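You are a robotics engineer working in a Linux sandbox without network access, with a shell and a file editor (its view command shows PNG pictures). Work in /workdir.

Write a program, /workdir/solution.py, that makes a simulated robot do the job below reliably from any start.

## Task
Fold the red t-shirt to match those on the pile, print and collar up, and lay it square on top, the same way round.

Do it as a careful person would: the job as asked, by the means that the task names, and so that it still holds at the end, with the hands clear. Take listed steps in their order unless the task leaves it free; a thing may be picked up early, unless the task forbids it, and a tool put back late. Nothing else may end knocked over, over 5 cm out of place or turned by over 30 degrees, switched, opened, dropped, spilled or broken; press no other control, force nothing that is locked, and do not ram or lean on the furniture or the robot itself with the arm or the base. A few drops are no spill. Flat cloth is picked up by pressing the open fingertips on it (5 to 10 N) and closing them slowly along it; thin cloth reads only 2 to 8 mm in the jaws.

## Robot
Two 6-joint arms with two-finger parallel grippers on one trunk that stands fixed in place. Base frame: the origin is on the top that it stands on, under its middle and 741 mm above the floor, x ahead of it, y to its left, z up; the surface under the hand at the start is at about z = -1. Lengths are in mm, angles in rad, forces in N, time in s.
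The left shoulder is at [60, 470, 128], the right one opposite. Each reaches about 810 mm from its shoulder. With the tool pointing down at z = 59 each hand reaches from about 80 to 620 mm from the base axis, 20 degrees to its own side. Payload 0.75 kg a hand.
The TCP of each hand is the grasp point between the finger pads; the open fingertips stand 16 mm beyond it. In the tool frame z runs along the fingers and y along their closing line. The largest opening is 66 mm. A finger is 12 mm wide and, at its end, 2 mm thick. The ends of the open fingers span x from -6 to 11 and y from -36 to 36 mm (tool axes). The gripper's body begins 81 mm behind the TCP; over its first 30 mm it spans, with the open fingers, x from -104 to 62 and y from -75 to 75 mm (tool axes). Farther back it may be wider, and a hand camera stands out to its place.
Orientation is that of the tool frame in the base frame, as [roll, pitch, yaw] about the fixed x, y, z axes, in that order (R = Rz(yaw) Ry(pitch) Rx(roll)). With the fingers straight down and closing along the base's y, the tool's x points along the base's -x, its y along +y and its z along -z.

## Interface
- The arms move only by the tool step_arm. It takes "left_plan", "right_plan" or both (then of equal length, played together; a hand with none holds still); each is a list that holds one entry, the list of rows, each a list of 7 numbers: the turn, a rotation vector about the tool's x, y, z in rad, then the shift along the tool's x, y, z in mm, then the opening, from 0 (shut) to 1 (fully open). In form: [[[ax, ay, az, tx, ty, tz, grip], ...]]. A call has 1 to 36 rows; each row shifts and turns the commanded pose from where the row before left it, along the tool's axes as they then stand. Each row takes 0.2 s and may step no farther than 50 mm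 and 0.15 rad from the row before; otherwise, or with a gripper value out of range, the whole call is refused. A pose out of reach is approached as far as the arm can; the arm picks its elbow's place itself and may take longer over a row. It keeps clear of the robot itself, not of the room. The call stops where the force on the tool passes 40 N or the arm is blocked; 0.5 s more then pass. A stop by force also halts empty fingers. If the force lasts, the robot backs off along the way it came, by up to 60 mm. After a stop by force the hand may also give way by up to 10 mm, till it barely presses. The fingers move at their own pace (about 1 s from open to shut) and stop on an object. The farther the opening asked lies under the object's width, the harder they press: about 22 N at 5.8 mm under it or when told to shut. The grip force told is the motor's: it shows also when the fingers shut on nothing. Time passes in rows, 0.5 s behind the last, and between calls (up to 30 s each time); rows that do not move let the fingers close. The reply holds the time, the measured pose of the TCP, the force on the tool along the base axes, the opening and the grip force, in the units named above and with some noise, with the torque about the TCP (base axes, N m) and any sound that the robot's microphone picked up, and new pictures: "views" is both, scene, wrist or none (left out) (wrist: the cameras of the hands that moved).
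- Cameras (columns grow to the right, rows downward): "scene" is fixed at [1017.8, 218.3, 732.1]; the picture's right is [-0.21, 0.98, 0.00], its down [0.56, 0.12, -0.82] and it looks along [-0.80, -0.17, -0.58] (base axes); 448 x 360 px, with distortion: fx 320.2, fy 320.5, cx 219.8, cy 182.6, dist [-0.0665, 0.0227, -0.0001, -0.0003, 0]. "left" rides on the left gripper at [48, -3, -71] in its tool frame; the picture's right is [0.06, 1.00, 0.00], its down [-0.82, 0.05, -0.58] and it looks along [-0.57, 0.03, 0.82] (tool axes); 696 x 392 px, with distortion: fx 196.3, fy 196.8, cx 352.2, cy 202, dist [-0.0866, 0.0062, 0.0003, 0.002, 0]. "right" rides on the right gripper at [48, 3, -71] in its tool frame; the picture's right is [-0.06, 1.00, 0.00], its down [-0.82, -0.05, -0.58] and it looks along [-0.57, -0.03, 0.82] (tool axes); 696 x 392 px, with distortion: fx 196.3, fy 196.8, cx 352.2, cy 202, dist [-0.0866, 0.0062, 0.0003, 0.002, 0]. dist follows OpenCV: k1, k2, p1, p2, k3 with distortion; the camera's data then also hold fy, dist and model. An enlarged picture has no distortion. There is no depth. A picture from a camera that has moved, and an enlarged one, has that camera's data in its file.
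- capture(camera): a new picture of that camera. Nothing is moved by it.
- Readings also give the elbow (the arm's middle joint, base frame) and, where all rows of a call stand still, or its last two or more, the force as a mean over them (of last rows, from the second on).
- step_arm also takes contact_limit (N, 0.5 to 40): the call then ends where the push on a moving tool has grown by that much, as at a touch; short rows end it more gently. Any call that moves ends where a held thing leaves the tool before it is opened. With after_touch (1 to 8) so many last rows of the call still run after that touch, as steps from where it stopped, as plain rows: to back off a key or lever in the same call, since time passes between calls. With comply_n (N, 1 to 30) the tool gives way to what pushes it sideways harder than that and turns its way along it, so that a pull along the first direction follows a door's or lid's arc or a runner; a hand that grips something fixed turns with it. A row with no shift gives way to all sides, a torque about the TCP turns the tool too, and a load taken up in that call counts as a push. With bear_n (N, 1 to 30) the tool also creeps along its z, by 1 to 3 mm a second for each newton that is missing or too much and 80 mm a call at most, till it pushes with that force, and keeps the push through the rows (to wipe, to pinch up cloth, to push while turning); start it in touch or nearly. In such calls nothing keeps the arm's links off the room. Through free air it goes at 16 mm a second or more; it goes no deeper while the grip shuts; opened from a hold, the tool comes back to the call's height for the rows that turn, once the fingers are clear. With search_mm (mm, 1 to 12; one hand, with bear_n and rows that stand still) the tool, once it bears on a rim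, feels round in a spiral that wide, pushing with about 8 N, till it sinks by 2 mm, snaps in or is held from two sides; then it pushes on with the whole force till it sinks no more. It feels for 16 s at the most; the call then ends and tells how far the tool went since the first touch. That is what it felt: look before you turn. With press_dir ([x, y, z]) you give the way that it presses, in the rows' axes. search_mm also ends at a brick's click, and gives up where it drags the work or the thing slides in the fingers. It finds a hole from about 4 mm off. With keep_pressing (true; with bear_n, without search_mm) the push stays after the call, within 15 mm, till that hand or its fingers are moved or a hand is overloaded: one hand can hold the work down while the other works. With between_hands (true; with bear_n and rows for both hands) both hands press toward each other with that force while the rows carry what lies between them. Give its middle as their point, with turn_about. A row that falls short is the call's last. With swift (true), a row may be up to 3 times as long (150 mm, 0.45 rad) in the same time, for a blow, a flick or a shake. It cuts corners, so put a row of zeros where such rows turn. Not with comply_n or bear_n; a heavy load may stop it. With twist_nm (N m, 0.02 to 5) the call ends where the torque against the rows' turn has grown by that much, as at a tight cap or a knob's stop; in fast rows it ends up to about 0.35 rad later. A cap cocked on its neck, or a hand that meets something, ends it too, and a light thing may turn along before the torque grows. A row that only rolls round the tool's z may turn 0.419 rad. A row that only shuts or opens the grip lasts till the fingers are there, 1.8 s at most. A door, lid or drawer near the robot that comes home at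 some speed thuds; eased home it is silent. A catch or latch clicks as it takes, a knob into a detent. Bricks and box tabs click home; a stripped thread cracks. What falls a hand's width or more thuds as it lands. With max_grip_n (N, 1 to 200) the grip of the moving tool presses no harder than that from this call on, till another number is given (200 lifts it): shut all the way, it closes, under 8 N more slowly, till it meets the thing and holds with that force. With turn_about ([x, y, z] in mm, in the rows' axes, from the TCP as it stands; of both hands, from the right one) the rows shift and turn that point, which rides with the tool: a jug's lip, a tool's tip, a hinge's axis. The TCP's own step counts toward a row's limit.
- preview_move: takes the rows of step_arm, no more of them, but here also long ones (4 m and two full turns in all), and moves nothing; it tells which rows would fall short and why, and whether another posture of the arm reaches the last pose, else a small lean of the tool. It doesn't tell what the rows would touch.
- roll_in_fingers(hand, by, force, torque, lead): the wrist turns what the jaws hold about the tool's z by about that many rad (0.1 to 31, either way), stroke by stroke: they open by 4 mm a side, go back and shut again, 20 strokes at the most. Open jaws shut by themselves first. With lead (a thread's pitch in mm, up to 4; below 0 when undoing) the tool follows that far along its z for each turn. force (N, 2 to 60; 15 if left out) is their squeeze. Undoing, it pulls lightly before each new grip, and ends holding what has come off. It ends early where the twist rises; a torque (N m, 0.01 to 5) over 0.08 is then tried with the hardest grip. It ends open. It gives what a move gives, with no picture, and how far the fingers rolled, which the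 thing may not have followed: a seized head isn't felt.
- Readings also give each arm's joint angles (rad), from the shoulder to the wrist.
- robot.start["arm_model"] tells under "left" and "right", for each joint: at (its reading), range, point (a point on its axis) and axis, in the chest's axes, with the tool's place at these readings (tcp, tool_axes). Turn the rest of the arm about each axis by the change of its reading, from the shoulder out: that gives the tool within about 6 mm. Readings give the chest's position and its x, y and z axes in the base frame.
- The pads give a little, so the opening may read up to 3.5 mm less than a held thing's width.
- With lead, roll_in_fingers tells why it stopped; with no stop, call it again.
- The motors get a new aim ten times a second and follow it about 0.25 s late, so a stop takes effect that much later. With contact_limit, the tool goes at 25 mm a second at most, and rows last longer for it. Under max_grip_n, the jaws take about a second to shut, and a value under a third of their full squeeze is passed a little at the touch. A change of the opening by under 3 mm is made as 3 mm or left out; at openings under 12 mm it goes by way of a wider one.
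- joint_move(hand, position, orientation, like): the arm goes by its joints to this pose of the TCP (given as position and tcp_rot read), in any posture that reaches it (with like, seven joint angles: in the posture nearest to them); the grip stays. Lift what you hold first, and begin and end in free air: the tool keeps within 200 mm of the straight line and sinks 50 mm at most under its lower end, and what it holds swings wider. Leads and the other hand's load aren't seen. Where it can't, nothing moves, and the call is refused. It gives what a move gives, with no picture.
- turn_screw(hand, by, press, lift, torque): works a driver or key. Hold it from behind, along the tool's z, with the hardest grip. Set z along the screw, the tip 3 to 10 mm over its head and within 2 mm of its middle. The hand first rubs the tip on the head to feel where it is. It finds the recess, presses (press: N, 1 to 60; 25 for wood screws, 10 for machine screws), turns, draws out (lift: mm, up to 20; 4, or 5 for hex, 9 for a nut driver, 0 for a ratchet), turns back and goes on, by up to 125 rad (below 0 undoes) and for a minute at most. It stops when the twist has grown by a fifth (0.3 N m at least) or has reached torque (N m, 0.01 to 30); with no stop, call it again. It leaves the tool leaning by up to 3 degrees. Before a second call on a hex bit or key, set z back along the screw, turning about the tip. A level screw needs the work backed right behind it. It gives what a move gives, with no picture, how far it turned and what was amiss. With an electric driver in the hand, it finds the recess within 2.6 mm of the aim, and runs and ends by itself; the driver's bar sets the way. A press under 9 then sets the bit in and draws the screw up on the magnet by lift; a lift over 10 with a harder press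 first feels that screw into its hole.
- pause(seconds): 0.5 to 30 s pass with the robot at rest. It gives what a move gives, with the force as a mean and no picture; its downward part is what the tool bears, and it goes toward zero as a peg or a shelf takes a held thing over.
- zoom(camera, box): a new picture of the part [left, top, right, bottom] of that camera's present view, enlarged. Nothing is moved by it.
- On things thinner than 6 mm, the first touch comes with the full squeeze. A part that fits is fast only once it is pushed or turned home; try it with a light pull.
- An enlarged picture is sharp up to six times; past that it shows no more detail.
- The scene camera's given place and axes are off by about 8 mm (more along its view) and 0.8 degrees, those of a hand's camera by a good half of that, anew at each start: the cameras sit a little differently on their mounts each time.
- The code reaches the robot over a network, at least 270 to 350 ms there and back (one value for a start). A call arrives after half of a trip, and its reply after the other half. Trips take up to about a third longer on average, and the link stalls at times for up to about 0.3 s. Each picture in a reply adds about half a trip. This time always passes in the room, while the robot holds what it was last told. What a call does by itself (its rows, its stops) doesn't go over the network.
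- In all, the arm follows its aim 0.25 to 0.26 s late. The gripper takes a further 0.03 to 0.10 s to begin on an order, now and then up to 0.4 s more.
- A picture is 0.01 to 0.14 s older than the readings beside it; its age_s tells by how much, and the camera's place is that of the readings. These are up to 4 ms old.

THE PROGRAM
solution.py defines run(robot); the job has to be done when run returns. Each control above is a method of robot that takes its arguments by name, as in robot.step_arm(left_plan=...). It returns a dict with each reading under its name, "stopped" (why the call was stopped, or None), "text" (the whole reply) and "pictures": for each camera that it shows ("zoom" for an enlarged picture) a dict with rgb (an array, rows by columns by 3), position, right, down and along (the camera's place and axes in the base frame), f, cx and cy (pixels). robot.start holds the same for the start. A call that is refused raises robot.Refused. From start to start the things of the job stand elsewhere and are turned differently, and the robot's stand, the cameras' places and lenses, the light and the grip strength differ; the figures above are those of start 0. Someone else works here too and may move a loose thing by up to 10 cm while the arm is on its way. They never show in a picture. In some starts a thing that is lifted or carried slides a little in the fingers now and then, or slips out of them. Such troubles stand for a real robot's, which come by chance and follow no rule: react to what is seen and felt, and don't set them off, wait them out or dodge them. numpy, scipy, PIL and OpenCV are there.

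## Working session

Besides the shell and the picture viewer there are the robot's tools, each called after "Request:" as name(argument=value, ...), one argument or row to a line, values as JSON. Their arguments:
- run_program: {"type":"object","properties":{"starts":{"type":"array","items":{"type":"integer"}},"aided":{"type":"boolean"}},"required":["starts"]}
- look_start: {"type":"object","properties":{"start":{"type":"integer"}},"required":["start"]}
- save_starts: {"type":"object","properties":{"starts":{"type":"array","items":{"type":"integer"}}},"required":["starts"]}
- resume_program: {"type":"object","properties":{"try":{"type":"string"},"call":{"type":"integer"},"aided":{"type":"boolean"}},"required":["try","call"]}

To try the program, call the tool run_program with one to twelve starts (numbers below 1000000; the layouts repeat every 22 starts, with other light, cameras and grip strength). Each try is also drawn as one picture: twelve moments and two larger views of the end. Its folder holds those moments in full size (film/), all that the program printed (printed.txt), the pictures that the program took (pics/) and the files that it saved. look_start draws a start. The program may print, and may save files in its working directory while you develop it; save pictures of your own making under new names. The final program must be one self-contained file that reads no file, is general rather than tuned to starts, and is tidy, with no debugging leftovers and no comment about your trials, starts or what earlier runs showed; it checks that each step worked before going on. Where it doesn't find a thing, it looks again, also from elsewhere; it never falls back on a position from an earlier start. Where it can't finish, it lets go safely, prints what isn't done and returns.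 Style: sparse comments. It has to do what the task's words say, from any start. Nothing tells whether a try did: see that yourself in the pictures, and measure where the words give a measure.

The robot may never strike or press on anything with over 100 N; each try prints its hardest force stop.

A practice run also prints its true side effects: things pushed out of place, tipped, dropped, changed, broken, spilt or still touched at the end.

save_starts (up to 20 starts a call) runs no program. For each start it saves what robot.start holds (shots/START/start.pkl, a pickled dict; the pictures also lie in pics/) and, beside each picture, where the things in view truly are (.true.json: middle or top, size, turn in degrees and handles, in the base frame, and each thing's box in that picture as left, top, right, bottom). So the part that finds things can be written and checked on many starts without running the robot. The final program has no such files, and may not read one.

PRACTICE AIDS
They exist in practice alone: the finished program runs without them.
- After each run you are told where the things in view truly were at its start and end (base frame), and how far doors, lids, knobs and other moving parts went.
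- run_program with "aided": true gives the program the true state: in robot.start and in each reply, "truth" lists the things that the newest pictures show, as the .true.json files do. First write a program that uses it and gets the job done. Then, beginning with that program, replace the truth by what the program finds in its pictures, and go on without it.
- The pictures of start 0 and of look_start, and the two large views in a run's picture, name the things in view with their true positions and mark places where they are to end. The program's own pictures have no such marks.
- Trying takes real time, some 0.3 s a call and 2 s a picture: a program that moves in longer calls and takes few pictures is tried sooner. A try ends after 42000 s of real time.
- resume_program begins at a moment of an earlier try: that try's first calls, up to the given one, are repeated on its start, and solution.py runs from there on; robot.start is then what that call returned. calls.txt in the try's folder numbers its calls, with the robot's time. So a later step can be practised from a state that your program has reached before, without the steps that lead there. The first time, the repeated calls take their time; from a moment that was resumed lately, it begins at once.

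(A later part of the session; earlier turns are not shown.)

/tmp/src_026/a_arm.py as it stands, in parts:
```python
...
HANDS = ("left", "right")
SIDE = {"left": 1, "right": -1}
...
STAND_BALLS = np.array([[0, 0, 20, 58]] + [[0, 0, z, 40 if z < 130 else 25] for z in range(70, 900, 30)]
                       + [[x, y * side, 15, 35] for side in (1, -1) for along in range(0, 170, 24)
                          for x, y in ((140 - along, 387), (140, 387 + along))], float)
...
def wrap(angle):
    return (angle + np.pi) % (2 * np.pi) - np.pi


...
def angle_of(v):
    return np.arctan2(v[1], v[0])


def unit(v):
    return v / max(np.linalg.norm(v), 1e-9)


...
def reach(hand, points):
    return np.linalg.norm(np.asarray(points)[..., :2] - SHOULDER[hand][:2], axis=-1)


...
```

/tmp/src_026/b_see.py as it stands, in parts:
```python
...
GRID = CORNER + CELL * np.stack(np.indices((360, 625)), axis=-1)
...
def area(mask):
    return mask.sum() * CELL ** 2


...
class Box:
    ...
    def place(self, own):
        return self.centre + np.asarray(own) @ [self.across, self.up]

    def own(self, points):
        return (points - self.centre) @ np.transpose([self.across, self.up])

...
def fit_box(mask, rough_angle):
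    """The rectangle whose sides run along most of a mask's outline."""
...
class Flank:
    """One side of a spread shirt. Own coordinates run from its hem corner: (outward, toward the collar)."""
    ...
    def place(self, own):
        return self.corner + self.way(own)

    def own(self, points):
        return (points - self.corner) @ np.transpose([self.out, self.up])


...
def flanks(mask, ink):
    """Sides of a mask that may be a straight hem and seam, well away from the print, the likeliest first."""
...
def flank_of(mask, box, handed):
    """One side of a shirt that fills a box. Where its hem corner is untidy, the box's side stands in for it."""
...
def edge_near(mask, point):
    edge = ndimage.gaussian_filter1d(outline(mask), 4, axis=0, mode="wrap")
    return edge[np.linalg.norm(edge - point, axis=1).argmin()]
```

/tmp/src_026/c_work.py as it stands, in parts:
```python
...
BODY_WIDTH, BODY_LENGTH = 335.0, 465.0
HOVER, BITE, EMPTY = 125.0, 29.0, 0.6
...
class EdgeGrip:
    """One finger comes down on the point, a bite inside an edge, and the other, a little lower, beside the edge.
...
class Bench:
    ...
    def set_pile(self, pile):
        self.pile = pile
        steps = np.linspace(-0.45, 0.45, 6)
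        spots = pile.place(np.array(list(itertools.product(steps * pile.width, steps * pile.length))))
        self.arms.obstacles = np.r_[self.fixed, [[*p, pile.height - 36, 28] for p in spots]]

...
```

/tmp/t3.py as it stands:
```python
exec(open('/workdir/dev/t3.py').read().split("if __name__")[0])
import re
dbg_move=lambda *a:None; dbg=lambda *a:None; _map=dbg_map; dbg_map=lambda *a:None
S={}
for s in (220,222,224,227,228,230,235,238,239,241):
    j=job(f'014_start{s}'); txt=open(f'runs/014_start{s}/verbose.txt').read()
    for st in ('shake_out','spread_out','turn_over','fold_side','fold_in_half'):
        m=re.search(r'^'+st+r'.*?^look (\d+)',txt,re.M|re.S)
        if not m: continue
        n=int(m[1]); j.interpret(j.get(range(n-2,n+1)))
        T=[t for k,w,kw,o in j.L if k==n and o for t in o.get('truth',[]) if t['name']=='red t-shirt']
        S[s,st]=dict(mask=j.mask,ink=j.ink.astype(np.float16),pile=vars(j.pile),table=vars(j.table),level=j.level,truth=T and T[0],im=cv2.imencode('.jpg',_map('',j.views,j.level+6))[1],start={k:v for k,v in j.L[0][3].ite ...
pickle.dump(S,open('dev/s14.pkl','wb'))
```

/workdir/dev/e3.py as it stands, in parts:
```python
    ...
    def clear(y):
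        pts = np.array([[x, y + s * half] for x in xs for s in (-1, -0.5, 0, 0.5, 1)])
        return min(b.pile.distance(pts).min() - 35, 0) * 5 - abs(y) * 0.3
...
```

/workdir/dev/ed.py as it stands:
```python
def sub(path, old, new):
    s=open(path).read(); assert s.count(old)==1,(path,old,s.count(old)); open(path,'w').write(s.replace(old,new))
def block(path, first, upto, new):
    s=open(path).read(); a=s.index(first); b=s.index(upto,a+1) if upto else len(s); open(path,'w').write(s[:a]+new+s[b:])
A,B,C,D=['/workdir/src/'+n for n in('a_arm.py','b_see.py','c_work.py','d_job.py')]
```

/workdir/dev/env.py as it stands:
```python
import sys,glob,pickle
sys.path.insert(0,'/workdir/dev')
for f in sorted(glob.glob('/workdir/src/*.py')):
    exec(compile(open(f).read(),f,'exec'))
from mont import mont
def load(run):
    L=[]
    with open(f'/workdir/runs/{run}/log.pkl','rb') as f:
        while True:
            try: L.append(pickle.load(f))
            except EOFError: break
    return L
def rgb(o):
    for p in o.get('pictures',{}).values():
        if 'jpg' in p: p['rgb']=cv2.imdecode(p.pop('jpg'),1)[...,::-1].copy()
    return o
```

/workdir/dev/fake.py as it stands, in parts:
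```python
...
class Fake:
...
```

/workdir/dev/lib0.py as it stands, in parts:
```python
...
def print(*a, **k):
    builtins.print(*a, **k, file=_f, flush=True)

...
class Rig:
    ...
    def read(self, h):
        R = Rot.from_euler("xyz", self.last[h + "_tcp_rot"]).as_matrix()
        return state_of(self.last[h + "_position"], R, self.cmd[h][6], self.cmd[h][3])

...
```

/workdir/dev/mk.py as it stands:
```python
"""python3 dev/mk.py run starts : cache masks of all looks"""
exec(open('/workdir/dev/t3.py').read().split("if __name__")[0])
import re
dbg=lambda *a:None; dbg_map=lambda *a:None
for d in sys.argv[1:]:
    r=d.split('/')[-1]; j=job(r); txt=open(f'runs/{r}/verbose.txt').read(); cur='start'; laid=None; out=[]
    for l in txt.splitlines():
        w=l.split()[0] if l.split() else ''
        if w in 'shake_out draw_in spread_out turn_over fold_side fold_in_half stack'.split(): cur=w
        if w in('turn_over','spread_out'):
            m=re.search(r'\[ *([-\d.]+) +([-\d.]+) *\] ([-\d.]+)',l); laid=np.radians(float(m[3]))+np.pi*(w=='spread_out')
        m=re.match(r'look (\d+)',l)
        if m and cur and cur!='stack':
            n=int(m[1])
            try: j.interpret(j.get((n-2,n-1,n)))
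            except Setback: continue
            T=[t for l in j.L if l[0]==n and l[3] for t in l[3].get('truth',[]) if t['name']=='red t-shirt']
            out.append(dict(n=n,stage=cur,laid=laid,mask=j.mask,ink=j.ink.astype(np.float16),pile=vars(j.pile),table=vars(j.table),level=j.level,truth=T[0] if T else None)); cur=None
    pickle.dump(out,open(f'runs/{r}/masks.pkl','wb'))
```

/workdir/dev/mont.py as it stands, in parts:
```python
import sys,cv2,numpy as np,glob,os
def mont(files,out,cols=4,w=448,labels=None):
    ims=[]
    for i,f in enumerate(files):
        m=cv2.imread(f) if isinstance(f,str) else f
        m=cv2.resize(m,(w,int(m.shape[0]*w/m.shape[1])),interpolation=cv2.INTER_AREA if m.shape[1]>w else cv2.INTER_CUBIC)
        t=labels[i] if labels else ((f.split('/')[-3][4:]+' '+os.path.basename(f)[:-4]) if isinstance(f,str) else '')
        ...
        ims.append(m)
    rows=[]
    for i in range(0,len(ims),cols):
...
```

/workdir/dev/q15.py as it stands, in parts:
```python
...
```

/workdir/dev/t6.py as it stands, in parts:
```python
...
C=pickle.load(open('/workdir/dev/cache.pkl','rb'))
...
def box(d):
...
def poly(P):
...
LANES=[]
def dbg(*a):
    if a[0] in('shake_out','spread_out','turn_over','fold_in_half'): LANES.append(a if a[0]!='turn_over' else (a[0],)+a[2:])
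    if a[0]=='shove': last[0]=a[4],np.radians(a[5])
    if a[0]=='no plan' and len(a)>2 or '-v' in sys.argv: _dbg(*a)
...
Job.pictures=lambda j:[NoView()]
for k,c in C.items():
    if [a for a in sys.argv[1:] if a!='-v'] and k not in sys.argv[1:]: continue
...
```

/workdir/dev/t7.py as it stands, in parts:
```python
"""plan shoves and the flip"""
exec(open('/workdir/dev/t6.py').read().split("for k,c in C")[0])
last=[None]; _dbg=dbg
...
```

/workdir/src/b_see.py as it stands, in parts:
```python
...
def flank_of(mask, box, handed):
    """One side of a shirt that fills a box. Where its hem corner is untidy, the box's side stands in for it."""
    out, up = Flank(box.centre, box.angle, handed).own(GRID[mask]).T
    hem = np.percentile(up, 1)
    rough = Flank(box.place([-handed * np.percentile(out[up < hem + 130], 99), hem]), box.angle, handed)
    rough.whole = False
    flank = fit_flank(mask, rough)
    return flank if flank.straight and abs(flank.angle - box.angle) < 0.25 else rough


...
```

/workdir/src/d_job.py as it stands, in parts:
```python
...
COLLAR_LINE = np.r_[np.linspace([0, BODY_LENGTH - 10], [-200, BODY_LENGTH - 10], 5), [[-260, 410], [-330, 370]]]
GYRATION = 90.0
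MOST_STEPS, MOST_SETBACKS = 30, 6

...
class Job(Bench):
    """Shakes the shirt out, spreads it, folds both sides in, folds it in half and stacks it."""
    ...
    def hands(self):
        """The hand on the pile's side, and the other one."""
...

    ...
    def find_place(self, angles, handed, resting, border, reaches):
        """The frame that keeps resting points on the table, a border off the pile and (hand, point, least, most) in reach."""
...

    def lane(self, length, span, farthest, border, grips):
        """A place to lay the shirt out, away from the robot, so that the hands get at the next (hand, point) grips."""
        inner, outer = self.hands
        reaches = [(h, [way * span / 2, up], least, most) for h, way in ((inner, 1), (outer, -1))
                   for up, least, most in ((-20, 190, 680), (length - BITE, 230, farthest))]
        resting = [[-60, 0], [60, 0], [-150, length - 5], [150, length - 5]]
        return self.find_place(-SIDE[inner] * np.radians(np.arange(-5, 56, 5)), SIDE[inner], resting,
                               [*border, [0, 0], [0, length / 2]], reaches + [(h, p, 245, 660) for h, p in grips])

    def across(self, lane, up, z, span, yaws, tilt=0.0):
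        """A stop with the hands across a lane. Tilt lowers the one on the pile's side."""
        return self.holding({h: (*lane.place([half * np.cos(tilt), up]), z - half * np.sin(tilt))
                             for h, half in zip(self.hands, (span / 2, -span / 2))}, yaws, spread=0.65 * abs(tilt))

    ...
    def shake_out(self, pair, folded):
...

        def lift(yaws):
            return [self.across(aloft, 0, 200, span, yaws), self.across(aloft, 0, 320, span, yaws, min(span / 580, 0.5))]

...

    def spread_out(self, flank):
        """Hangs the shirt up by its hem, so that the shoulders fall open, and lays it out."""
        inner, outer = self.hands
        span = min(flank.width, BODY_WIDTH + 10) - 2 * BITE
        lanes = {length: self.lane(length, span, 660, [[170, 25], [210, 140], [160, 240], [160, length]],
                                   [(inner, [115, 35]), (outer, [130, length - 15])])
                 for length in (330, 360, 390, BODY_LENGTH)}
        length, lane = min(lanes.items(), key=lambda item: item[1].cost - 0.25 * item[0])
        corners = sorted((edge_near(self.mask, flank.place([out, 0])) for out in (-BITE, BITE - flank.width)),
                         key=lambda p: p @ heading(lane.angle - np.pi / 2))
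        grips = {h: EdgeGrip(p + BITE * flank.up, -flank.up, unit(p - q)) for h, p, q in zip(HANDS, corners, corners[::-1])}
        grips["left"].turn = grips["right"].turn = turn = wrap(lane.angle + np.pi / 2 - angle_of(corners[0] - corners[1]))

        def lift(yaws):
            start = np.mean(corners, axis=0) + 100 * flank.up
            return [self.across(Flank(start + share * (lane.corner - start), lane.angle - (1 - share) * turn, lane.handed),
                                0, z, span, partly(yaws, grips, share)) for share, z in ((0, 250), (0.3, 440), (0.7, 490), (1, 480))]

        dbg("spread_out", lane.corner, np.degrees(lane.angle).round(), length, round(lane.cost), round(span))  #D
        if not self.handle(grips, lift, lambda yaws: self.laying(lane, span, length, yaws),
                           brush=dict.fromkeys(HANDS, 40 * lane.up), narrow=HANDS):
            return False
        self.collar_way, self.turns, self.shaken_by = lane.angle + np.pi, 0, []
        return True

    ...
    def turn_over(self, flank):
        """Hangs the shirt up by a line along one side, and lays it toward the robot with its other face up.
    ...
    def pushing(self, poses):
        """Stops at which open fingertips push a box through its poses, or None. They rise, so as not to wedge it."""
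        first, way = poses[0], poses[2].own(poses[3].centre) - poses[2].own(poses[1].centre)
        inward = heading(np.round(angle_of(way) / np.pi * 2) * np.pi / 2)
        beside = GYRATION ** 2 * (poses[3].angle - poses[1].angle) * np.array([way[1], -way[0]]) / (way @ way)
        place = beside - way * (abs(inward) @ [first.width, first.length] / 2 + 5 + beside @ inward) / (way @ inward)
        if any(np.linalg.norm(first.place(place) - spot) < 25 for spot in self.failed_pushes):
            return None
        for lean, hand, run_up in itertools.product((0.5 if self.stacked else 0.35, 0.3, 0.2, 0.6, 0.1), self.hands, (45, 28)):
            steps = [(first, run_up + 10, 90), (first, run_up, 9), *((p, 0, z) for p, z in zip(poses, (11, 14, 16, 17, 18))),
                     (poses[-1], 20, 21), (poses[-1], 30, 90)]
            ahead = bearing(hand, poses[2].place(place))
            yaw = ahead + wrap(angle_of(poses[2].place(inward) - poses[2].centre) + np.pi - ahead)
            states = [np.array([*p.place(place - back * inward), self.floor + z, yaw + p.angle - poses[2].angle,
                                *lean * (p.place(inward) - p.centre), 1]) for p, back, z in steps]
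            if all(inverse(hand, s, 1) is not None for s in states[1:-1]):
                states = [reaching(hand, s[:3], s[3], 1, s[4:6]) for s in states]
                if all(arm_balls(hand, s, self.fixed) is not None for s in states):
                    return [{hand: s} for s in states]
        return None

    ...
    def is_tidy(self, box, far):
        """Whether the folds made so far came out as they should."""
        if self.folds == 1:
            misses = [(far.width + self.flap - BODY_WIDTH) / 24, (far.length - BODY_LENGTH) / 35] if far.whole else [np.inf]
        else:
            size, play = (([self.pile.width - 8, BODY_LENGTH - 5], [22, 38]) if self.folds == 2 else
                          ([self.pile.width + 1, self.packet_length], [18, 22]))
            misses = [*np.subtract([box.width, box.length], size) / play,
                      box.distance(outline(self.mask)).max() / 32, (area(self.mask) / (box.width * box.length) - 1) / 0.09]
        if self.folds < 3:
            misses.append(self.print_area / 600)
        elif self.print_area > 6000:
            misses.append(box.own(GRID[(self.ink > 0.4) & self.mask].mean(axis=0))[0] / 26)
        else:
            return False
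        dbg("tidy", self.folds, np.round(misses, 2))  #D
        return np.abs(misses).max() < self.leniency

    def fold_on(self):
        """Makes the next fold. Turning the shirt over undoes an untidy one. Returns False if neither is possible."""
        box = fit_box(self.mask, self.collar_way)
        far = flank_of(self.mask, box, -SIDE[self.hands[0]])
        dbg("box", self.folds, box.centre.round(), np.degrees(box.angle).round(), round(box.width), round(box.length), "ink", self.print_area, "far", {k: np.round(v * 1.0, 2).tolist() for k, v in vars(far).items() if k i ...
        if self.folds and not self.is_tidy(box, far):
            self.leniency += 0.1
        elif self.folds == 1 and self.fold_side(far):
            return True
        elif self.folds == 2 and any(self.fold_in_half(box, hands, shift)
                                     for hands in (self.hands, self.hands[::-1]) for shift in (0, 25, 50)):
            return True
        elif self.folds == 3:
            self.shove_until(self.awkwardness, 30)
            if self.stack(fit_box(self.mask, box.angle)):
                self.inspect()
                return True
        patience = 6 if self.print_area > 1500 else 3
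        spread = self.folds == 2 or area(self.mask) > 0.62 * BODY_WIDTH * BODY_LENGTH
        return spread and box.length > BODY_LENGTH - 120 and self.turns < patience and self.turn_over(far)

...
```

```bash
cd /workdir && (timeout 560 python3 dev/mk.py runs/030_start{990,992,995,998,999} & timeout 560 python3 dev/mk.py runs/030_start{1003,1004,1005,1006,1007,1009}; wait); python3 dev/q15.py $(ls -d runs/030_*/masks.pkl | sed 's/.masks.pkl//'); cat > dev/q27.py <<'E'
"""predict the neck's distance from the first crease from the outline"""
exec(open('/workdir/dev/env.py').read())
X=[];Y=[];N_=[]
for d in sorted(glob.glob('runs/0[123]*/masks.pkl')):
    ms=pickle.load(open(d,'rb'))
    for k,m in enumerate(ms[:-1]):
        M=m['mask']
        if m['stage']!='turn_over' or ms[k+1]['stage']!='fold_side' or not m['truth']: continue
        hd=-1 if m['pile']['centre'][1]>0 else 1
        f=flank_of(M,fit_box(M,m['laid']),hd); out,up=f.own(GRID[M]).T
        rungs=np.arange(30,up.max()-70,10); slope,far=theilslopes([out[abs(up-r)<5].min() for r in rungs],rungs,method='joint')[:2]
        c=Flank(f.place([far,0]),f.angle+hd*np.arctan(slope),hd); out,up=c.own(GRID[M]).T; N=c.own(np.array(m['truth']['neck'][:2])); top=up.max()
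        W=lambda r:out[abs(up-r)<5].max()
        X.append([out.max(),W(top-230),W(top-70),area(up>top-200)/200,W(up.min()+50),1]); Y.append(N[0]); N_.append(d[5:8]+':'+d.split('start')[1].split('/')[0])
X=np.array(X);Y=np.array(Y); print(len(Y),Y.mean(),Y.std())
for cols in ([0],[1],[2],[3],[4],[0,3],[0,1,2,3]):
    A=X[:,cols+[5]]; w=np.linalg.lstsq(A,Y,rcond=None)[0]; r=Y-A@w; print(cols,w.round(2),r.std().round(1),np.percentile(abs(r),[50,90]).round())
print([(n,int(y),int(x[0]),int(x[3])) for n,y,x in zip(N_,Y,X) if y>128 or y<84])
E
python3 dev/q27.py
```

```text
030 1003 one [-83,-82,-82,-88][180] strip [-86,124][-87,120][-83,124] packet [-84,136][-86,138][-78,124] print-2 one [-100,-100,-102,-101][138] strip [-103,86][-105,99][-104,99] packet [-138,78][-136,77][-109,71] print-44
030 1004 one [-113,-109,-104,-95][166] strip [-116,90][-119,84][-114,93] packet [-108,103][-109,99][-101,89] print-16
030 1005 one [-89,-86,-86,-92][192] strip [-101,110][-98,114][-97,114] packet [-105,120][-103,120][-100,83] print-2
030 1006 one [-103,-100,-101,-90][161] strip [-104,100][-106,93][-90,95] packet [-117,91][-116,85][-101,80] print-10
030 1007 one [-84,-80,-80,-74][186] strip [-89,116][-93,109][-92,122] packet [-90,132][-92,128][-86,112] print3
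030 1009 one [-85,-85,-86,-80][190] strip [-103,97][-105,88][-95,85] packet [-103,95][-105,96][-96,92] print-1
030 990 one [-135,-137,-136,-137][136] strip [-135,60][-140,62][-130,58] packet [-129,93][-132,89][-128,60] print-49
030 992 one [-95,-91,-90,-82][181] strip [-101,108][-102,94][-94,106] packet [-101,114][-102,120][-100,107] print-4
030 995 one [-94,-91,-81,-95][175] strip [-100,114][-97,110][-101,111] packet [-92,124][-95,120][-92,85] print-30
030 998 one [-102,-101,-97,-89][179] strip [-107,99][-110,92][-103,98] packet [-123,91][-124,89][-107,83] print-17
030 999 one [-126,-123,-127,-125][148] strip [-130,76][-127,75][-130,74] packet [-142,74][-143,69][-136,60] print-53
71 113.16736573299013 28.34174606762862
[0] [ -0.55 309.58] 25.6 [17. 39.]
[1] [  0.75 -92.45] 26.6 [12. 34.]
[2] [ -0.35 224.8 ] 27.6 [11. 50.]
[3] [ 0.18 59.41] 28.3 [13. 50.]
[4] [ -0.28 189.24] 28.1 [13. 53.]
[0, 3] [-1.16  1.69 26.72] 21.2 [13. 35.]
[0, 1, 2, 3] [ -1.21   1.2   -0.96   2.02 -78.13] 12.7 [ 7. 19.]
[('015:331', 182, 295, 288), ('015:333', 192, 309, 288), ('015:334', 191, 298, 289), ('015:337', 174, 296, 280), ('015:342', 164, 299, 287), ('015:344', 199, 308, 279), ('015:347', 172, 296, 280), ('017:569', 76, 348, 288), ('021:1101', 165, 389, 311), ('024:779', 141, 377, 313), ('024:783', 132, 378, 308), ('025:883', 80, 350, 291), ('025:893', 63, 331, 264), ('030:1003', 83, 348, 278), ('030:1007', 83, 350, 297), ('030:990', 139, 362, 280)]
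```

```bash
cd /workdir && sed -i "s/    ms=pickle.load(open(d,'rb'))/    ms=pickle.load(open(d,'rb')) if d[5:8]!='015' else []/; s/^print(\[(n,int(y).*/print(sorted((int(x[0]),int(y)) for n,y,x in zip(N_,Y,X)))/" dev/q27.py && python3 dev/q27.py
```

```text
64 105.54174310454138 16.921684812249318
[0] [   1.02 -264.45] 10.8 [ 6. 15.]
[1] [   0.91 -146.62] 11.6 [ 9. 18.]
[2] [ 0.02 97.98] 16.9 [ 9. 24.]
[3] [   0.79 -127.01] 14.2 [ 9. 22.]
[4] [  0.65 -68.24] 15.0 [10. 25.]
[0, 3] [   1.68   -0.83 -258.44] 9.7 [ 6. 15.]
[0, 1, 2, 3] [   0.67    0.5    -0.6     0.46 -218.26] 6.9 [ 5. 11.]
[(325, 91), (331, 63), (337, 99), (343, 84), (344, 88), (344, 92), (346, 85), (346, 85), (346, 99), (347, 89), (348, 76), (348, 83), (349, 90), (350, 80), (350, 83), (350, 93), (353, 87), (355, 100), (356, 104), (358, 100), (359, 97), (360, 95), (360, 107), (360, 113), (360, 119), (361, 100), (361, 106), (361, 110), (362, 86), (362, 99), (362, 111), (362, 139), (363, 103), (363, 117), (365, 101), (365, 103), (365, 110), (366, 104), (366, 107), (367, 98), (367, 100), (367, 105), (367, 112), (367, 123), (367, 124), (368, 102), (368, 109), (370, 112), (371, 103), (371, 106), (374, 111), (374, 120), (375, 107), (375, 123), (376, 126), (377, 106), (377, 127), (377, 141), (378, 116), (378, 132), (379, 117), (379, 124), (383, 114), (389, 165)]
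```

```bash
cd /workdir && cat > /tmp/e.py <<'E'
exec(open('/workdir/dev/ed.py').read())
block(D,'''    def lane(self, length''','''    def across(self''','''    def lane(self, length, span, farthest, border, grips, way=AWAY):
        """A place to lay the shirt out, away from the robot or back toward it, with the next (hand, point) grips in reach."""
        inner, outer = self.hands
        reaches = [(h, [half, up], least, most) for h, half in ((inner, span / 2), (outer, -span / 2))
                   for up, least, most in ((-20, 190, 680), (length - BITE, 230, farthest))]
        resting, angles = [[-60, 0], [60, 0], [-150, length - 5], [150, length - 5]], np.arange(-5, 56, 5)
        if way == BACK:
            resting, angles = [*resting, *border, [-150, 25]], angles + 100
        return self.find_place(-SIDE[inner] * np.radians(angles), way * SIDE[inner], resting,
                               [*border, [0, 0], [0, length / 2]], reaches + [(h, p, 245, 660) for h, p in grips])

''')
block(D,'''    def spread_out(self, flank):''','''        def lift(yaws):''','''    def spread_out(self, flank, way=AWAY):
        """Hangs the shirt up by its hem, so that the shoulders fall open, and lays it out. The way decides which face is up."""
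        inner, outer = self.hands
        span = min(flank.width, BODY_WIDTH + 10) - 2 * BITE
        lanes = {length: self.lane(length, span, 660, [[170, 25], [210, 140], [160, 240], [160, length]],
                                   [(inner, [115 * way, 35]), (outer, [130 * way, length - 15])], way)
                 for length in (330, 360, 390, BODY_LENGTH)}
        length, lane = min(lanes.items(), key=lambda item: item[1].cost - 0.25 * item[0])
        leftward = SIDE[inner] * lane.out
        corners = sorted((edge_near(self.mask, flank.place([out, 0])) for out in (-BITE, BITE - flank.width)),
                         key=lambda p: -p @ leftward)
        grips = {h: EdgeGrip(p + BITE * flank.up, -flank.up, unit(p - q)) for h, p, q in zip(HANDS, corners, corners[::-1])}
        grips["left"].turn = grips["right"].turn = turn = wrap(angle_of(leftward) - angle_of(corners[0] - corners[1]))

''')
sub(D,"GYRATION = 90.0","GYRATION = 90.0\nAWAY, BACK = 1, -1")
sub(D,'''        if self.folds and not self.is_tidy(box, far):
            self.leniency += 0.1
''','''        if not self.folds:
            if self.print_area < 1500 and far.straight and far.width > BODY_WIDTH - 45 and far.up[0] < -0.5 and self.spread_out(far, BACK):
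                return True
        elif not self.is_tidy(box, far):
            self.leniency += 0.1
''')
sub(B,"rough.whole = False","rough.straight = rough.whole = False")
sub(D,"BODY_WIDTH) / 24, (far.length","BODY_WIDTH + 5) / 33, (far.length")
sub(D,"mean(axis=0))[0] / 26)","mean(axis=0))[0] / 30)")
sub(D,'''(first, run_up, 9), *((p, 0, z) for p, z in zip(poses, (11, 14, 16, 17, 18))),
                     (poses[-1], 20, 21),''','''(first, run_up, 8), *((p, 0, 8) for p in poses),
                     (poses[-1], 20, 14),''')
sub(D,'''"""Stops at which open fingertips push a box through its poses, or None. They rise, so as not to wedge it."""''','''"""Stops at which the open fingertips of one hand push a box through its poses, low down, or None."""''')
E
python3 /tmp/e.py; cat > dev/q28.py <<'E'
"""flipped spread on recorded print-down spreads, then the turn-over on the ideal result"""
src=open('/workdir/dev/t6.py').read(); exec(src[:src.index('for k,c in C.items')])
for d in sorted(glob.glob('runs/0[123]*/masks.pkl')):
    for m in pickle.load(open(d,'rb')):
        down=area((m['ink']>.4)&m['mask'])<1500
        if m['stage']!='spread_out' or not (down or any(a in d for a in sys.argv[1:] if a!='-v')): continue
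        j=Job(Fake(C['110']['start'])); j.level=j.floor=m['level']; j.table=box(m['table']); j.walled=m['pile']['centre'][1]<0; j.views=[]
        if j.walled: j.fixed=np.r_[STAND_BALLS,[[*j.table.place([0,j.table.length/2+10+1e5]),0,1e5]]]
        j.set_pile(box(m['pile'])); j.mask=m['mask']; j.ink=0*j.mask; side=SIDE[j.hands[0]]; LANES.clear()
        far=lambda a: flank_of(j.mask,fit_box(j.mask,a),-side); f=far(m['laid'])
        R=[d[5:-10],down,round(j.table.length-50),f.straight and round(f.width),[(round(g.width),round(g.doubt)) for g in flanks(j.mask,j.mask&False)]]
        if f.straight:
            R.append(j.spread_out(f,BACK)); l=LANES[-1]; R+=list(l[1:5]); n=l[3]; l=Flank(l[1],np.radians(l[2]),side)
            H=np.array([(62,0),(225,85),(200,165),(160,160),(172,n)]); j.mask=poly(l.place(np.r_[H,H[::-1]*[-1,1]]))
            j.ink=1.0*(poly(l.place([[-80,110],[80,110],[80,140],[-80,140]]))|poly(l.place([[-80,160],[80,160],[80,190],[-80,190]])))
            R.append(j.turn_over(far(l.angle+np.pi)))
        print(*R,flush=True)
E
python3 dev/q28.py 030_start995 030_start992 | cut -c1-220
```

```text
015_start330 True 600 False [(339, 8)]
015_start339 True 675 336 [(336, 2), (338, 4)] True [420. -60.] 120.0 390 10 True
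016_start449 True 675 339 [(341, 6), (338, 12)] True [420. -60.] 120.0 390 10 True
016_start453 True 680 342 [(341, 12), (342, 13), (285, 15)] True [420. -60.] 120.0 390 11 True
016_start458 True 550 False [(309, 14), (350, 14)]
017_start563 True 675 337 [(338, 5), (337, 10)] True [420. -60.] 120.0 390 10 True
021_start1101 True 725 341 [(340, 5), (341, 12)] True [420. -60.] 120.0 390 10 True
021_start660 True 600 False []
021_start660 True 600 281 [(355, 17), (281, 26), (254, 26)] True [397.5  60. ] -120.0 390 13 True
024_start779 True 675 342 [(342, 11), (341, 12)] True [420. -60.] 120.0 390 11 True
024_start783 True 675 339 [(339, 11), (340, 11), (262, 23), (263, 23)] True [420. -60.] 120.0 390 10 True
025_start893 True 675 331 [(331, 2), (331, 3)] True [412.5 -60. ] 120.0 390 9 True
030_start1003 True 675 336 [(335, 3), (337, 5)] True [420. -60.] 120.0 390 11 True
030_start1003 True 675 False [(252, 21)]
030_start992 False 550 333 [(337, 5), (333, 12)] True [412.5  60. ] -120.0 390 10 True
030_start995 False 525 False [(333, 5), (333, 5)]
030_start999 True 675 338 [(339, 4), (338, 11), (338, 11), (352, 16), (352, 16)] True [420. -60.] 120.0 390 10 True
```

```bash
cd /workdir && ls src dev && wc -l src/*.py && cat dev/e5.py && cat dev/build.py
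```

```text
dev:
all6.sh
ba.py
ba2.py
ba_006_start10.pkl
ba_006_start15.pkl
ba_006_start17.pkl
ba_006_start2.pkl
ba_006_start39.pkl
ba_006_start54.pkl
ba_006_start76.pkl
ba_006_start8.pkl
build.py
cache.pkl
cam.py
e1.py
e2.py
e3.py
e4.py
e5.py
e6.py
e7.py
ed.py
ends.py
env.py
fake.py
fin.py
lib0.py
looks.py
mk.py
mont.py
pics.py
q1.py
q10.py
q11.py
q12.py
q13.py
q14.py
q15.py
q16.py
q17.py
q2.py
q20.py
q21.py
q22.py
q23.py
q24.py
q25.py
q26.py
q27.py
q28.py
q3.py
q4.py
q5.py
q6.py
q7.py
q8.py
q9.py
res.py
s14.pkl
show.py
spread13.pkl
stages.py
stands.py
t1.py
t2.py
t3.py
t4.py
t5.py
t6.py
t7.py
t8.py
tr.py
tr2.py
widths.py

src:
a_arm.py
b_see.py
c_work.py
d_job.py
z_dbg.py
  295 src/a_arm.py
  399 src/b_see.py
  326 src/c_work.py
  594 src/d_job.py
  139 src/z_dbg.py
 1753 total
VARS = {}
VAR = {'limit': 4200}
import sys,re,glob
"""python3 dev/build.py [final | experiment file]"""
arg=sys.argv[1] if len(sys.argv)>1 else None
parts=[open(f).read().rstrip('\n')+'\n' for f in sorted(glob.glob('/workdir/src/[a-y]_*.py'))]
src='\n\n'.join(parts)
if arg=='final':
    src=''.join(l for l in src.splitlines(True) if not l.rstrip().endswith('#D'))
else:
    if arg: src+='\n\n'+open(arg).read()
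    src+=open('/workdir/src/z_dbg.py').read()
compile(src,'solution.py','exec')
open('/workdir/solution.py','w').write(src)
print(len(src.splitlines()),'lines')
```

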